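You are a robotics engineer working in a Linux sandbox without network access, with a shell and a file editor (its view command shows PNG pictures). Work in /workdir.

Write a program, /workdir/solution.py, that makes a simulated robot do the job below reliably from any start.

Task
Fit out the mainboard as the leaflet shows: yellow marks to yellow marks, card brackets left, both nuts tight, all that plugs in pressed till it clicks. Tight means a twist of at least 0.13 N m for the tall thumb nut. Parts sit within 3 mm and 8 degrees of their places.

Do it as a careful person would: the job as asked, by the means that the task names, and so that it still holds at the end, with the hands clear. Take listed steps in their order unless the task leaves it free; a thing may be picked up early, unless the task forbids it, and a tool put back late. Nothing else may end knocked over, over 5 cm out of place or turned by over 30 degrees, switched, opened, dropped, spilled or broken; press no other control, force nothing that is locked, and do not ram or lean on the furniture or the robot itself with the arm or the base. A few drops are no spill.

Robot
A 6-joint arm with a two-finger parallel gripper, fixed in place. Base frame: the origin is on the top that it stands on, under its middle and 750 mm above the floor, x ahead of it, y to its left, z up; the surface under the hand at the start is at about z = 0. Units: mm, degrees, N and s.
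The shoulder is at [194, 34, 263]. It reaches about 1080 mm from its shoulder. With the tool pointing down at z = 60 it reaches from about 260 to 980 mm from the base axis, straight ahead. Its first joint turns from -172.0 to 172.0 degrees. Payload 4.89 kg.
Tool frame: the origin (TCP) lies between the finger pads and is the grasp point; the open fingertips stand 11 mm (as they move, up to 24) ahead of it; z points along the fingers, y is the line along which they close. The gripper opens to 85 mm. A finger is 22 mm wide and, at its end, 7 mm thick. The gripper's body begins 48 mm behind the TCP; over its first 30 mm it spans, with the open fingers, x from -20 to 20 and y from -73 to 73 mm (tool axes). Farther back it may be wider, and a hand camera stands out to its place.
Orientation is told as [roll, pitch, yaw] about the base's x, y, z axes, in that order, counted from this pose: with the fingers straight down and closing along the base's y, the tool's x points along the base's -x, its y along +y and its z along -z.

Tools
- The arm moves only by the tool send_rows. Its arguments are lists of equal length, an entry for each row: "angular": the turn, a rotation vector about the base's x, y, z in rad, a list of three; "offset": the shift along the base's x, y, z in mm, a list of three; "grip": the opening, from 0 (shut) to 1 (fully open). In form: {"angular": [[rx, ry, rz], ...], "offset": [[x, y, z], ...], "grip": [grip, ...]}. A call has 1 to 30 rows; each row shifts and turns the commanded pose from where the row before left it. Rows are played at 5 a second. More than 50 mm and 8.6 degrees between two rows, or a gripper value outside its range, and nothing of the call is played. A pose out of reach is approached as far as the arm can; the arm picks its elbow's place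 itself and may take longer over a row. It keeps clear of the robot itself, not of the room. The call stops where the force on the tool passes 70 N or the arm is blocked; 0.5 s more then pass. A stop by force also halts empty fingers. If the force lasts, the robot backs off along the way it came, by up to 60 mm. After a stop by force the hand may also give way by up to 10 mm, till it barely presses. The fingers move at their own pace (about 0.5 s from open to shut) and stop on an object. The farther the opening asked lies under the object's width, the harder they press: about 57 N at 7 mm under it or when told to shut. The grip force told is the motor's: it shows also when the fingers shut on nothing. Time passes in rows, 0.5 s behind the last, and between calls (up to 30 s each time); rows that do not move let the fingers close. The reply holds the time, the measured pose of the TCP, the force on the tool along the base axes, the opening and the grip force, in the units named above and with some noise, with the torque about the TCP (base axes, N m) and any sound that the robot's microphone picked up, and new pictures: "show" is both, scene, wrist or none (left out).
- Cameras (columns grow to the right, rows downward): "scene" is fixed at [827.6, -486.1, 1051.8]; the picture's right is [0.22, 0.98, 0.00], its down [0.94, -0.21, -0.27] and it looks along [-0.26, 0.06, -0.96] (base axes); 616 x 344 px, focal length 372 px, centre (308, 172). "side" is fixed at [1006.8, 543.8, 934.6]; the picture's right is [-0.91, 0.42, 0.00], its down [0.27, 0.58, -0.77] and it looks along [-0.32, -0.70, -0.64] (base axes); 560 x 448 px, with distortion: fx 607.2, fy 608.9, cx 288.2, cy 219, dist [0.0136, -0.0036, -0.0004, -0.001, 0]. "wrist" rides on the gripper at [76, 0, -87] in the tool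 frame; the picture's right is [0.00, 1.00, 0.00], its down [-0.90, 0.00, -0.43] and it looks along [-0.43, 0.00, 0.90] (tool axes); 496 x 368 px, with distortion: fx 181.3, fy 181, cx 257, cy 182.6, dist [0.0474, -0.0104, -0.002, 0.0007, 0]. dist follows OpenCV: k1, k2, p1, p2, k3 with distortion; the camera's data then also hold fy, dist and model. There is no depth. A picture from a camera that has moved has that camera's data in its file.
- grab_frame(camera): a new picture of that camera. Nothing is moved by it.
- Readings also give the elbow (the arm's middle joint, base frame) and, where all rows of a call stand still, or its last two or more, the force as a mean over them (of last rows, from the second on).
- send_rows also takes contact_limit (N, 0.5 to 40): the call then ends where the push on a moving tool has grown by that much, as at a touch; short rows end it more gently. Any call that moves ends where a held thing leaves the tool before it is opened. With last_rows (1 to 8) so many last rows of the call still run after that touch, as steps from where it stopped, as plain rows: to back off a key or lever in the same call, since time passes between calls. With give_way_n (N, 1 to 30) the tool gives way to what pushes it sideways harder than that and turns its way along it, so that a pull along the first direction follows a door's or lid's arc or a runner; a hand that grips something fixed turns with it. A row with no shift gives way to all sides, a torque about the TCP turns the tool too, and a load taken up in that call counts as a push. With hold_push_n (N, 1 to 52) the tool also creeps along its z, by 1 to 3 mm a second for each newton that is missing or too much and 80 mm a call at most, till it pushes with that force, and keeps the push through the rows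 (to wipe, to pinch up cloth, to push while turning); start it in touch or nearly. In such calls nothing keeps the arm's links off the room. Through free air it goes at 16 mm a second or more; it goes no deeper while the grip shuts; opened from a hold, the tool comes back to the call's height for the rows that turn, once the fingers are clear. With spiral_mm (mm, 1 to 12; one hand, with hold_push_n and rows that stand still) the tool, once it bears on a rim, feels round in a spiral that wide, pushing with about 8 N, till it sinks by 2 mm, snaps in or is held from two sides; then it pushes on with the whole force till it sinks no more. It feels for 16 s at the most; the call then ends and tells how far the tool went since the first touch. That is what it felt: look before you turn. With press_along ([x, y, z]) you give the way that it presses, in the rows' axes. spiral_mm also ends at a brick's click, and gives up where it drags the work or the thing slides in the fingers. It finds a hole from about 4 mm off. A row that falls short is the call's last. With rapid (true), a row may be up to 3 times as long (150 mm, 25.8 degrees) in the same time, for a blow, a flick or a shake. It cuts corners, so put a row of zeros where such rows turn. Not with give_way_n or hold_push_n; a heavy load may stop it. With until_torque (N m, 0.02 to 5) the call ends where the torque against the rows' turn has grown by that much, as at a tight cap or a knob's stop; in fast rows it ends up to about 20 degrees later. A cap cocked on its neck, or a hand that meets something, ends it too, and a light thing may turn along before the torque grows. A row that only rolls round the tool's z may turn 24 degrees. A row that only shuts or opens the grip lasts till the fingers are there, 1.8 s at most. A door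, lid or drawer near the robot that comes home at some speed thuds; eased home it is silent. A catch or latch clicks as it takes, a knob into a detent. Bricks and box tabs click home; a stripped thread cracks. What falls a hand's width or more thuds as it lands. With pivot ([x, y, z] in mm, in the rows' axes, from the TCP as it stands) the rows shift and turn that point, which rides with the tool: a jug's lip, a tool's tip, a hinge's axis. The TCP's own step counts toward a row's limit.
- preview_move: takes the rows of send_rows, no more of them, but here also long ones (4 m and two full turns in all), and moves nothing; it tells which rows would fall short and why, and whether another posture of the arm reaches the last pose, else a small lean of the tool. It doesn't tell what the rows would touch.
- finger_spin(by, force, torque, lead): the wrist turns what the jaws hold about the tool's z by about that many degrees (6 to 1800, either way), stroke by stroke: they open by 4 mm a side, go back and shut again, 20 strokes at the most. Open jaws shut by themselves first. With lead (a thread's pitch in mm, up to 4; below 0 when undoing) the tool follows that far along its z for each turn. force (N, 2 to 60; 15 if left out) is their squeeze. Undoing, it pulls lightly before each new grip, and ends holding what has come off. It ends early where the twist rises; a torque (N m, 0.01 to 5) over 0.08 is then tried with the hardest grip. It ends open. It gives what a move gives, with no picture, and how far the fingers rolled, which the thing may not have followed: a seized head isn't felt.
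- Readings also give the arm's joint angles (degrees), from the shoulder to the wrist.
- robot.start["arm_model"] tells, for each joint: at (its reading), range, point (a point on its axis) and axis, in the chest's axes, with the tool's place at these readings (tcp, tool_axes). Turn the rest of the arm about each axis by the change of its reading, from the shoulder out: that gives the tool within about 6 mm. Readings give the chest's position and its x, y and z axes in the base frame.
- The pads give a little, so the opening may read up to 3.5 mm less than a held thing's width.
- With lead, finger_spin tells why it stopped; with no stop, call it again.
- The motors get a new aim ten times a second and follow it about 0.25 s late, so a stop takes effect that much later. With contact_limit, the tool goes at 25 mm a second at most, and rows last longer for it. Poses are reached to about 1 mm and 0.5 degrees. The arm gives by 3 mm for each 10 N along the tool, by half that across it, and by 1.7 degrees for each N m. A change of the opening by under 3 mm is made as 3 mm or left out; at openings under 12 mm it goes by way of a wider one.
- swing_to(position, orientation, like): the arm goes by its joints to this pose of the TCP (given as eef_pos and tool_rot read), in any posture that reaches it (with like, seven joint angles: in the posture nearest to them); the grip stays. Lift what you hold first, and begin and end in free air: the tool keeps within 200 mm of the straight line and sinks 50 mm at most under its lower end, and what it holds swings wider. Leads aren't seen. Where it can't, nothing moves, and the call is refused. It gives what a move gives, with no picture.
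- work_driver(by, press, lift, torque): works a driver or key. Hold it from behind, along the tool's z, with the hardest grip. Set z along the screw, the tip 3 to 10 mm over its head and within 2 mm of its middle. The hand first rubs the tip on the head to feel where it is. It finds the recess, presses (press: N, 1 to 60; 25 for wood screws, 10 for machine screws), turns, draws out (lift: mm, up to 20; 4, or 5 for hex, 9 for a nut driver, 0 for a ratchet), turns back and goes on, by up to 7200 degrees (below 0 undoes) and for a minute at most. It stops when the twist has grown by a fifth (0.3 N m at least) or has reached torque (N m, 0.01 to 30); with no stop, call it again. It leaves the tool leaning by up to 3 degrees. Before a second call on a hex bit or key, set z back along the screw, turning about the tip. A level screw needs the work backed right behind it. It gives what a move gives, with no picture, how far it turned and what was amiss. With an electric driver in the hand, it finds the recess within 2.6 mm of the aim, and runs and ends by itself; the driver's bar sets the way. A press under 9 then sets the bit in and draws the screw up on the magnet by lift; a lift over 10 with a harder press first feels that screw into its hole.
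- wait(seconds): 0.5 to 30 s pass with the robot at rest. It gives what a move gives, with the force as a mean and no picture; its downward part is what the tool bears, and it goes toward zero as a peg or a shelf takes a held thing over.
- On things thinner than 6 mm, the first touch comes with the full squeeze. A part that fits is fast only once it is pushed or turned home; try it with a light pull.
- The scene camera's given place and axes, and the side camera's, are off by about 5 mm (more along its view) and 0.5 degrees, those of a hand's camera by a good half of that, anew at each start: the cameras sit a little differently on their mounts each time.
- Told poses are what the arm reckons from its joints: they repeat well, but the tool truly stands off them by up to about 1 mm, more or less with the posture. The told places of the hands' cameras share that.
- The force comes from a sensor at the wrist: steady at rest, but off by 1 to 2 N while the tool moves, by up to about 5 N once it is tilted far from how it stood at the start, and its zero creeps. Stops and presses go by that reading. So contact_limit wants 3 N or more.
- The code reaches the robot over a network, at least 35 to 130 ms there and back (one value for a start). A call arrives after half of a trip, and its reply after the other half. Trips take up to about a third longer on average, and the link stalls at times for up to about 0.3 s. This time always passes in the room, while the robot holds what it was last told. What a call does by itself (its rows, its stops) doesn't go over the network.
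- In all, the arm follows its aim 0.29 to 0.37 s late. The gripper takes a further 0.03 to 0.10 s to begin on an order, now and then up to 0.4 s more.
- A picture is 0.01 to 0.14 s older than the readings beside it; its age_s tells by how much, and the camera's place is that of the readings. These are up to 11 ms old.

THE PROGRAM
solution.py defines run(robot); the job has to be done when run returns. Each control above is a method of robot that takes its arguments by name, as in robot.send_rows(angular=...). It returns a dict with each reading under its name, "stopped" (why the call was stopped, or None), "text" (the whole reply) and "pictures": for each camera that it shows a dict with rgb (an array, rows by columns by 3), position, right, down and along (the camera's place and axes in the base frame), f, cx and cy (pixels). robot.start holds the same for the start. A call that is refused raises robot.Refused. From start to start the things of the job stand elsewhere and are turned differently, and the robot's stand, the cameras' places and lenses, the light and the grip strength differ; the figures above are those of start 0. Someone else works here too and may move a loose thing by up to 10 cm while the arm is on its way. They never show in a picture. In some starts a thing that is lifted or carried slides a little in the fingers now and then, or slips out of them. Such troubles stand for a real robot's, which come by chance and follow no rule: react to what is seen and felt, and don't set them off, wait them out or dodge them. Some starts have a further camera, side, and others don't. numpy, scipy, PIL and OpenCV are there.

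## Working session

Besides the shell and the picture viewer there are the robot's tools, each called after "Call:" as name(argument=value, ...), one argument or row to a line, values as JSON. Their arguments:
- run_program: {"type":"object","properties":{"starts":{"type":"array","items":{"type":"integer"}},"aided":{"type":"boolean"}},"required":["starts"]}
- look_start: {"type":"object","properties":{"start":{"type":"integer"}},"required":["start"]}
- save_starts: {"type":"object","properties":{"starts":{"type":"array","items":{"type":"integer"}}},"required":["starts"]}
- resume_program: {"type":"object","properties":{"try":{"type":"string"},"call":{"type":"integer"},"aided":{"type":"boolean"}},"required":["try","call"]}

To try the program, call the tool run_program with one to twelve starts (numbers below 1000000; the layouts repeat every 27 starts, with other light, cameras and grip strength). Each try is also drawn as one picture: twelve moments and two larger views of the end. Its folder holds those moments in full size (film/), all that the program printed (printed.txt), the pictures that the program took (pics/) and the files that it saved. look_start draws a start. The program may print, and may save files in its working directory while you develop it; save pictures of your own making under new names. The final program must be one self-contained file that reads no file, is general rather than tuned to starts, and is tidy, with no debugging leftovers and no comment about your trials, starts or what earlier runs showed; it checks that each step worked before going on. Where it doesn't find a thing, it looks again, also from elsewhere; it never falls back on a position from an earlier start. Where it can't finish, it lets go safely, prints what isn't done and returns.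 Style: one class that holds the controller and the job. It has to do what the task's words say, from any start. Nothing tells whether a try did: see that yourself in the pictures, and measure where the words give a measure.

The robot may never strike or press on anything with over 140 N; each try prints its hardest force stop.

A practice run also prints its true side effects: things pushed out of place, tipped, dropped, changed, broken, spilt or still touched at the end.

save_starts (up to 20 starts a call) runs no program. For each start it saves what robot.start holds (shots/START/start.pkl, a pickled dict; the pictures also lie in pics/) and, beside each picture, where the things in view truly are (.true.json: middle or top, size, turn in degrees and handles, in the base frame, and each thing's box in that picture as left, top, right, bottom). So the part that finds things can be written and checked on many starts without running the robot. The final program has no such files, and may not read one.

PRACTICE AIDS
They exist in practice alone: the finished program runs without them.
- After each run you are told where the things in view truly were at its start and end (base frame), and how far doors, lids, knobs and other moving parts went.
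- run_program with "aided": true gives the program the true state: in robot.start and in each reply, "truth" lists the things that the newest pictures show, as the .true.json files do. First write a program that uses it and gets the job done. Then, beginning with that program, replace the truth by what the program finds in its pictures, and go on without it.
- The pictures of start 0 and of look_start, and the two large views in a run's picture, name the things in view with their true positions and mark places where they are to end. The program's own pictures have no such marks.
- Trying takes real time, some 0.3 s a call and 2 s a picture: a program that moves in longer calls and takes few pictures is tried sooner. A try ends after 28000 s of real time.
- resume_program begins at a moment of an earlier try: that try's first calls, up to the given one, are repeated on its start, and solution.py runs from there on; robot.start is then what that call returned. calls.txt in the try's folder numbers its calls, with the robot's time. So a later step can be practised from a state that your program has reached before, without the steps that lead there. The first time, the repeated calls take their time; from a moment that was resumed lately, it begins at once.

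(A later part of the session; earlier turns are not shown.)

```bash
cd /workdir; cat > rect.py <<'E'
import pickle, json, numpy as np, cv2, sys
def proj(p,P):
    P=np.asarray(P,float); d=P-np.array(p['position'])
    x=d@np.array(p['right']); y=d@np.array(p['down']); z=d@np.array(p['along'])
    x=x/z;y=y/z
    if 'dist' in p:
        k1,k2,p1,p2,k3=p['dist']; r2=x*x+y*y; f=1+k1*r2+k2*r2*r2+k3*r2**3
        x,y=x*f+2*p1*x*y+p2*(r2+2*x*x), y*f+p1*(r2+2*y*y)+2*p2*x*y
    return np.stack([p['f']*x+p['cx'],p.get('fy',p['f'])*y+p['cy']],-1)
def ortho(p,x0,x1,y0,y1,z,res):
    X,Y=np.meshgrid(np.arange(x0,x1,res),np.arange(y0,y1,res),indexing='ij')
    uv=proj(p,np.stack([X,Y,np.full_like(X,z)],-1)).astype(np.float32)
    return cv2.remap(p['rgb'],uv[...,0]-.5,uv[...,1]-.5,cv2.INTER_CUBIC)
E
python3 - <<'E'
import pickle, json, glob, numpy as np
for s in range(20):
    d=pickle.load(open(f'/workdir/shots/{s}/start.pkl','rb'))
    T={}
    for f in glob.glob(f'/workdir/shots/{s}/pics/*.true.json'):
        for t in json.load(open(f))['things']: T[(t['name'],tuple(t['centre']))]=t
    print(s,d['eef_pos'],d['tool_rot'],list(d['pictures']),[ (p['rgb'].shape[:2],round(p['f'])) for p in d['pictures'].values()], d['pictures']['scene']['position'])
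    print('    ','; '.join(f"{k[0]} {[int(a) for a in k[1]]} {t['yaw']:.0f}/{t['tilt']}" for k,t in T.items()))
E
```

```text
0 [314.5, -451.5, 351.8] [-0.1, 0.0, 0.0] ['scene', 'wrist', 'side'] [((344, 616), 372), ((368, 496), 181), ((448, 560), 607)] [ 827.6 -486.1 1051.8]
     mainboard [497, -402, 28] 90/0; processor [610, -732, 26] 180/0; socket frame [611, -673, 27] 90/0; heat sink [701, -481, 22] -161/0; spacer [584, -240, 13] -38/0; spacer [723, -226, 13] -156/0; memory stick [454, -159, 32] 90/0; memory stick [454, -121, 32] 90/0; memory stick [454, -83, 32] 90/0; memory stick [455, -45, 32] 90/0; graphics card [395, -702, 52] 90/1; sound card [451, -715, 52] 90/3; network card [506, -735, 52] 90/3; beeper [435, 14, 14] 97/91; power switch [514, 26, 13] -70/90; boot stick [589, -87, 36] 90/0
1 [559.3, -58.9, 334.2] [0.0, 0.0, 0.0] ['scene', 'wrist', 'side'] [((344, 616), 372), ((368, 496), 181), ((448, 560), 505)] [ 820.7 -288.1 1112.8]
     mainboard [545, -363, 28] -92/0; processor [661, -729, 26] 180/0; socket frame [661, -670, 27] 90/0; heat sink [731, -490, 22] 180/0; spacer [713, -296, 13] 120/0; spacer [767, -256, 13] -151/0; memory stick [501, -157, 32] 90/0; memory stick [501, -119, 32] 90/0; memory stick [501, -81, 32] 90/0; memory stick [501, -43, 32] 90/0; graphics card [446, -701, 52] 90/1; sound card [502, -713, 52] 90/3; network card [557, -733, 52] 90/3; beeper [684, 8, 13] 121/91; power switch [575, 78, 11] -134/180; boot stick [636, -85, 36] 90/0
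2 [531.9, -186.7, 294.7] [0.0, 0.0, 0.0] ['scene', 'wrist', 'side'] [((344, 616), 343), ((368, 496), 181), ((448, 560), 507)] [ 886.2 -187.7 1104.5]
     mainboard [546, -400, 28] 90/0; processor [661, -729, 26] -180/0; socket frame [661, -670, 27] 90/0; heat sink [731, -490, 22] -180/0; spacer [755, -197, 13] -136/0; spacer [674, -229, 13] -15/0; memory stick [501, -157, 32] 90/0; memory stick [501, -119, 32] 90/0; memory stick [501, -81, 32] 90/0; memory stick [501, -43, 32] 90/0; graphics card [446, -701, 52] 90/1; sound card [502, -713, 52] 90/3; network card [557, -733, 52] 90/3; beeper [717, -44, 14] -149/91; power switch [779, -52, 13] 40/90; boot stick [636, -85, 36] 90/0
3 [469.6, -169.7, 328.1] [0.0, 0.0, 0.1] ['scene', 'wrist', 'side'] [((344, 616), 431), ((368, 496), 181), ((448, 560), 511)] [ 928.5 -416.  1055.1]
     mainboard [586, -429, 28] -91/0; processor [711, -729, 26] -180/0; socket frame [711, -670, 27] 90/0; heat sink [781, -490, 22] -180/0; spacer [523, -208, 13] -156/0; spacer [800, -282, 13] -42/0; memory stick [551, -157, 32] 90/0; memory stick [551, -119, 32] 90/0; memory stick [551, -81, 32] 90/0; memory stick [551, -43, 32] 90/0; graphics card [496, -701, 52] 90/1; sound card [552, -713, 52] 90/3; network card [607, -733, 52] 90/3; beeper [778, 26, 13] 154/91; power switch [767, -53, 13] 118/90; boot stick [686, -85, 36] 90/0
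4 [219.2, -588.8, 346.0] [0.0, -0.1, 0.0] ['scene', 'wrist', 'side'] [((344, 616), 375), ((368, 496), 181), ((448, 560), 444)] [ 860.3 -602.6 1103.6]
     mainboard [596, -350, 28] 90/0; processor [711, -679, 26] 180/0; socket frame [711, -620, 27] 90/0; heat sink [781, -440, 22] 180/0; spacer [825, -210, 13] -163/0; spacer [639, -179, 13] 168/0; memory stick [551, -107, 32] 90/0; memory stick [551, -69, 32] 90/0; memory stick [551, -31, 32] 90/0; memory stick [551, 7, 32] 90/0; graphics card [496, -651, 52] 90/1; sound card [552, -663, 52] 90/3; network card [607, -683, 52] 90/3; beeper [727, 74, 13] 141/91; power switch [539, 124, 8] 48/90; boot stick [686, -35, 36] 90/0
5 [423.6, -411.5, 326.3] [0.0, 0.0, 0.1] ['scene', 'wrist', 'side'] [((344, 616), 334), ((368, 496), 181), ((448, 560), 495)] [ 853.8 -292.  1082.7]
     mainboard [546, -400, 28] 90/0; processor [661, -729, 26] -180/0; socket frame [661, -670, 27] 90/0; heat sink [731, -490, 22] -180/0; spacer [740, -197, 21] 63/0; spacer [639, -237, 13] 84/0; memory stick [501, -157, 32] 90/0; memory stick [501, -119, 32] 90/0; memory stick [501, -81, 32] 90/0; memory stick [501, -43, 32] 90/0; graphics card [446, -701, 52] 90/1; sound card [502, -713, 52] 90/3; network card [557, -733, 52] 90/3; beeper [781, -72, 13] 53/91; power switch [703, 32, 13] 108/90; boot stick [636, -85, 36] 90/0
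6 [516.0, 16.5, 300.4] [0.0, 0.0, 0.0] ['scene', 'wrist', 'side'] [((344, 616), 473), ((368, 496), 181), ((448, 560), 473)] [ 852.4 -250.8 1073.2]
     mainboard [546, -400, 28] 90/0; processor [661, -729, 26] -180/0; socket frame [661, -670, 27] 90/0; heat sink [731, -490, 22] -180/0; spacer [392, -191, 13] 153/0; spacer [646, -231, 13] -70/0; memory stick [501, -157, 32] 90/0; memory stick [501, -119, 32] 90/0; memory stick [501, -81, 32] 90/0; memory stick [501, -43, 32] 90/0; graphics card [446, -701, 52] 90/1; sound card [502, -713, 52] 90/3; network card [557, -733, 52] 90/3; beeper [390, -98, 13] 138/91; power switch [671, -128, 13] 173/90; boot stick [636, -85, 36] 90/0
7 [362.1, -308.9, 353.5] [0.0, 0.0, 0.1] ['scene', 'wrist', 'side'] [((344, 616), 339), ((368, 496), 181), ((448, 560), 607)] [ 872.9 -455.1 1071.1]
     mainboard [596, -350, 28] 90/0; processor [711, -679, 26] -180/0; socket frame [711, -620, 27] 90/0; heat sink [781, -440, 22] -180/0; spacer [743, -162, 13] -150/0; spacer [505, -152, 13] 122/0; memory stick [551, -107, 32] 90/0; memory stick [551, -69, 32] 90/0; memory stick [551, -31, 32] 90/0; memory stick [551, 7, 32] 90/0; graphics card [496, -651, 52] 90/1; sound card [552, -663, 52] 90/3; network card [607, -683, 52] 90/3; beeper [733, -127, 13] -125/91; power switch [603, 116, 8] 178/96; boot stick [686, -35, 36] 90/0
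8 [263.4, -567.0, 315.9] [0.0, 0.0, 0.1] ['scene', 'wrist', 'side'] [((344, 616), 473), ((368, 496), 181), ((448, 560), 607)] [ 981.4 -294.1 1385.7]
     mainboard [546, -400, 28] 90/0; processor [661, -729, 26] -180/0; socket frame [661, -670, 27] 90/0; heat sink [731, -490, 22] -180/0; spacer [552, -219, 13] 115/0; spacer [453, -219, 13] 60/0; memory stick [501, -157, 32] 90/0; memory stick [501, -119, 32] 90/0; memory stick [501, -81, 32] 90/0; memory stick [501, -43, 32] 90/0; graphics card [446, -701, 52] 90/1; sound card [502, -713, 52] 90/3; network card [557, -733, 52] 90/3; beeper [771, -161, 13] 168/91; power switch [486, 40, 13] -63/90; boot stick [636, -85, 36] 90/0
9 [512.0, 95.8, 286.2] [0.0, 0.0, 0.1] ['scene', 'wrist', 'side'] [((344, 616), 369), ((368, 496), 181), ((448, 560), 438)] [ 780.8 -363.7 1106. ]
     mainboard [546, -400, 28] 90/0; processor [661, -729, 26] -180/0; socket frame [661, -670, 27] 90/0; heat sink [731, -490, 22] -180/0; spacer [699, -237, 13] 14/0; spacer [698, -194, 13] 151/0; memory stick [501, -157, 32] 90/0; memory stick [501, -119, 32] 90/0; memory stick [501, -81, 32] 90/0; memory stick [501, -43, 32] 90/0; graphics card [446, -701, 52] 90/1; sound card [502, -713, 52] 90/3; network card [557, -733, 52] 90/3; beeper [727, -65, 13] 115/91; power switch [693, 35, 13] 73/90; boot stick [636, -85, 36] 90/0
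10 [359.6, -425.7, 358.9] [0.0, 0.0, 0.1] ['scene', 'wrist', 'side'] [((344, 616), 379), ((368, 496), 181), ((448, 560), 522)] [ 850.7 -517.  1097.2]
     mainboard [546, -400, 28] 90/0; processor [661, -729, 26] -180/0; socket frame [661, -670, 27] 90/0; heat sink [748, -473, 22] 2/0; spacer [756, -297, 13] -59/0; spacer [742, -210, 21] -166/0; memory stick [501, -157, 32] 90/0; memory stick [501, -119, 32] 90/0; memory stick [501, -81, 32] 90/0; memory stick [501, -43, 32] 90/0; graphics card [446, -701, 52] 90/1; sound card [502, -713, 52] 90/3; network card [557, -733, 52] 90/3; beeper [668, -111, 15] -9/57; power switch [453, 6, 13] 179/90; boot stick [636, -85, 36] 90/0
11 [505.0, 175.0, 315.8] [0.0, 0.1, 0.0] ['scene', 'wrist', 'side'] [((344, 616), 411), ((368, 496), 181), ((448, 560), 607)] [ 857.3 -282.6 1118.7]
     mainboard [575, -312, 28] 87/0; processor [711, -679, 26] -180/0; socket frame [711, -620, 27] 90/0; heat sink [781, -440, 22] -180/0; spacer [739, -142, 13] -13/0; spacer [749, -244, 13] -162/0; memory stick [551, -107, 32] 90/0; memory stick [551, -69, 32] 90/0; memory stick [551, -31, 32] 90/0; memory stick [551, 7, 32] 90/0; graphics card [496, -651, 52] 90/1; sound card [552, -663, 52] 90/3; network card [607, -683, 52] 90/3; beeper [658, 20, 13] -114/91; power switch [611, 149, 7] -166/90; boot stick [686, -35, 36] 90/0
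12 [120.6, -473.7, 263.4] [-0.1, 0.0, -0.2] ['scene', 'wrist', 'side'] [((344, 616), 339), ((368, 496), 181), ((448, 560), 480)] [ 814.7 -222.7 1016.1]
     mainboard [486, -411, 28] -92/0; processor [611, -779, 26] -180/0; socket frame [611, -720, 27] 90/0; heat sink [681, -540, 22] -180/0; spacer [693, -293, 21] 71/0; spacer [733, -444, 13] 66/0; memory stick [451, -207, 32] 90/0; memory stick [451, -169, 32] 90/0; memory stick [451, -131, 32] 90/0; memory stick [451, -93, 32] 90/0; graphics card [396, -751, 52] 90/1; sound card [452, -763, 52] 90/3; network card [507, -783, 52] 90/3; beeper [651, -105, 13] 58/91; power switch [631, -62, 13] 86/90; boot stick [586, -135, 36] 90/0
13 [501.2, -402.1, 331.9] [0.0, 0.0, 0.0] ['scene', 'wrist', 'side'] [((344, 616), 473), ((368, 496), 181), ((448, 560), 448)] [1001.8 -359.9 1039.3]
     mainboard [546, -400, 28] 90/0; processor [661, -729, 26] 180/0; socket frame [661, -670, 27] 90/0; heat sink [731, -490, 22] 180/0; spacer [588, -223, 13] -87/0; spacer [547, -205, 13] -65/0; memory stick [501, -157, 32] 90/0; memory stick [501, -119, 32] 90/0; memory stick [501, -81, 32] 90/0; memory stick [501, -43, 32] 90/0; graphics card [446, -701, 52] 90/1; sound card [502, -713, 52] 90/3; network card [557, -733, 52] 90/3; beeper [635, -36, 14] -103/91; power switch [644, 69, 10] -36/72; boot stick [636, -85, 36] 90/0
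14 [375.1, -323.1, 267.6] [-0.1, 0.0, 0.1] ['scene', 'wrist', 'side'] [((344, 616), 377), ((368, 496), 181), ((448, 560), 563)] [ 556.1 -374.8 1110.1]
     mainboard [496, -350, 28] 90/0; processor [611, -679, 26] -180/0; socket frame [611, -620, 27] 90/0; heat sink [681, -440, 22] -180/0; spacer [405, -185, 13] 49/0; spacer [723, -352, 13] -56/0; memory stick [451, -107, 32] 90/0; memory stick [451, -69, 32] 90/0; memory stick [451, -31, 32] 90/0; memory stick [451, 7, 32] 90/0; graphics card [396, -651, 52] 90/1; sound card [452, -663, 52] 90/3; network card [507, -683, 52] 90/3; beeper [423, 74, 13] 66/91; power switch [610, 125, 7] 48/90; boot stick [586, -35, 36] 90/0
15 [328.1, -371.1, 353.0] [0.0, 0.0, 0.0] ['scene', 'wrist', 'side'] [((344, 616), 392), ((368, 496), 181), ((448, 560), 467)] [ 996.6 -299.7 1033.4]
     mainboard [596, -355, 28] 90/0; processor [709, -685, 26] 180/0; socket frame [710, -626, 27] 90/0; heat sink [781, -446, 22] 180/0; spacer [467, -170, 13] 180/0; spacer [831, -316, 13] -76/0; memory stick [552, -112, 32] 90/0; memory stick [552, -74, 32] 90/0; memory stick [553, -36, 32] 90/0; memory stick [553, 2, 32] 90/0; graphics card [494, -655, 52] 90/1; sound card [550, -668, 52] 90/3; network card [605, -688, 52] 90/3; beeper [693, 17, 13] -178/91; power switch [807, 20, 13] -172/90; boot stick [688, -41, 36] 90/0
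16 [260.3, -408.9, 343.9] [0.0, 0.0, 0.0] ['scene', 'wrist', 'side'] [((344, 616), 298), ((368, 496), 181), ((448, 560), 607)] [ 820.9 -226.6 1084.8]
     mainboard [596, -400, 28] 90/0; processor [711, -729, 26] 180/0; socket frame [711, -670, 27] 90/0; heat sink [781, -490, 22] 180/0; spacer [832, -208, 13] -91/0; spacer [830, -293, 13] 88/0; memory stick [551, -157, 32] 90/0; memory stick [551, -119, 32] 90/0; memory stick [551, -81, 32] 90/0; memory stick [551, -43, 32] 90/0; graphics card [496, -701, 52] 90/1; sound card [552, -713, 52] 90/3; network card [607, -733, 52] 90/3; beeper [570, 54, 13] 139/91; power switch [818, -153, 13] 87/90; boot stick [686, -85, 36] 90/0
17 [236.3, -475.2, 345.5] [-0.1, 0.0, 0.0] ['scene', 'wrist', 'side'] [((344, 616), 359), ((368, 496), 181), ((448, 560), 429)] [ 775.3 -600.  1070.5]
     mainboard [496, -450, 28] 90/0; processor [611, -779, 26] 180/0; socket frame [611, -720, 27] 90/0; heat sink [707, -517, 22] -171/0; spacer [712, -266, 12] 92/90; spacer [516, -269, 13] 178/0; memory stick [451, -207, 32] 90/0; memory stick [451, -169, 32] 90/0; memory stick [451, -131, 32] 90/0; memory stick [451, -93, 32] 90/0; graphics card [396, -751, 52] 90/1; sound card [452, -763, 52] 90/3; network card [507, -783, 52] 90/3; beeper [547, -15, 13] 133/91; power switch [652, 8, 13] 101/90; boot stick [586, -135, 36] 90/0
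18 [161.9, -479.6, 337.8] [0.0, 0.0, 0.0] ['scene', 'wrist', 'side'] [((344, 616), 337), ((368, 496), 181), ((448, 560), 476)] [ 447.1 -270.1 1117.1]
     mainboard [596, -400, 28] 90/0; processor [711, -729, 26] 180/0; socket frame [711, -670, 27] 90/0; heat sink [781, -490, 22] 180/0; spacer [658, -242, 13] 3/0; spacer [751, -267, 13] 180/0; memory stick [551, -157, 32] 90/0; memory stick [551, -119, 32] 90/0; memory stick [551, -81, 32] 90/0; memory stick [551, -43, 32] 90/0; graphics card [496, -701, 52] 90/1; sound card [552, -713, 52] 90/3; network card [607, -733, 52] 90/3; beeper [781, 31, 13] -100/91; power switch [729, -87, 13] -75/90; boot stick [686, -85, 36] 90/0
19 [236.2, -501.3, 252.8] [0.0, 0.0, 0.0] ['scene', 'wrist', 'side'] [((344, 616), 348), ((368, 496), 181), ((448, 560), 516)] [ 841.8 -318.5 1051. ]
     mainboard [546, -400, 28] 90/0; processor [661, -729, 26] 180/0; socket frame [661, -670, 27] 90/0; heat sink [731, -490, 22] 180/0; spacer [584, -227, 13] 124/0; spacer [758, -243, 13] -102/0; memory stick [501, -157, 32] 90/0; memory stick [501, -119, 32] 90/0; memory stick [501, -81, 32] 90/0; memory stick [501, -43, 32] 90/0; graphics card [446, -701, 52] 90/1; sound card [502, -713, 52] 90/3; network card [557, -733, 52] 90/3; beeper [626, -38, 13] -112/91; power switch [764, -7, 13] -12/90; boot stick [636, -85, 36] 90/0
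```

```bash
cd /workdir; python3 - <<'E'
import pickle, json, glob, numpy as np, cv2
from rect import *
ims=[]
for s in range(27):
    d=pickle.load(open(f'shots/{s}/start.pkl','rb'))
    T=json.load(open(f'shots/{s}/pics/000_scene.true.json'))['things']+json.load(open(f'shots/{s}/pics/000_side.true.json'))['things']
    g=[t for t in T if t['name']=='graphics card'][0]['centre']
    im=ortho(d['pictures']['scene'],g[0]-130,g[0]+400,g[1]-160,g[1]+900,10,1.1)
    im=cv2.putText(im.copy(),str(s),(5,30),0,1,(255,0,0),2)
    ims.append(im)
for k in range(5):
    L=ims[k*6:k*6+6]
    while len(L)<6:L.append(ims[0]*0)
    cv2.imwrite(f'v/m{k}.png',np.vstack([np.hstack(L[i:i+2]) for i in (0,2,4)])[...,::-1])
E
```

```text
(no output)
```

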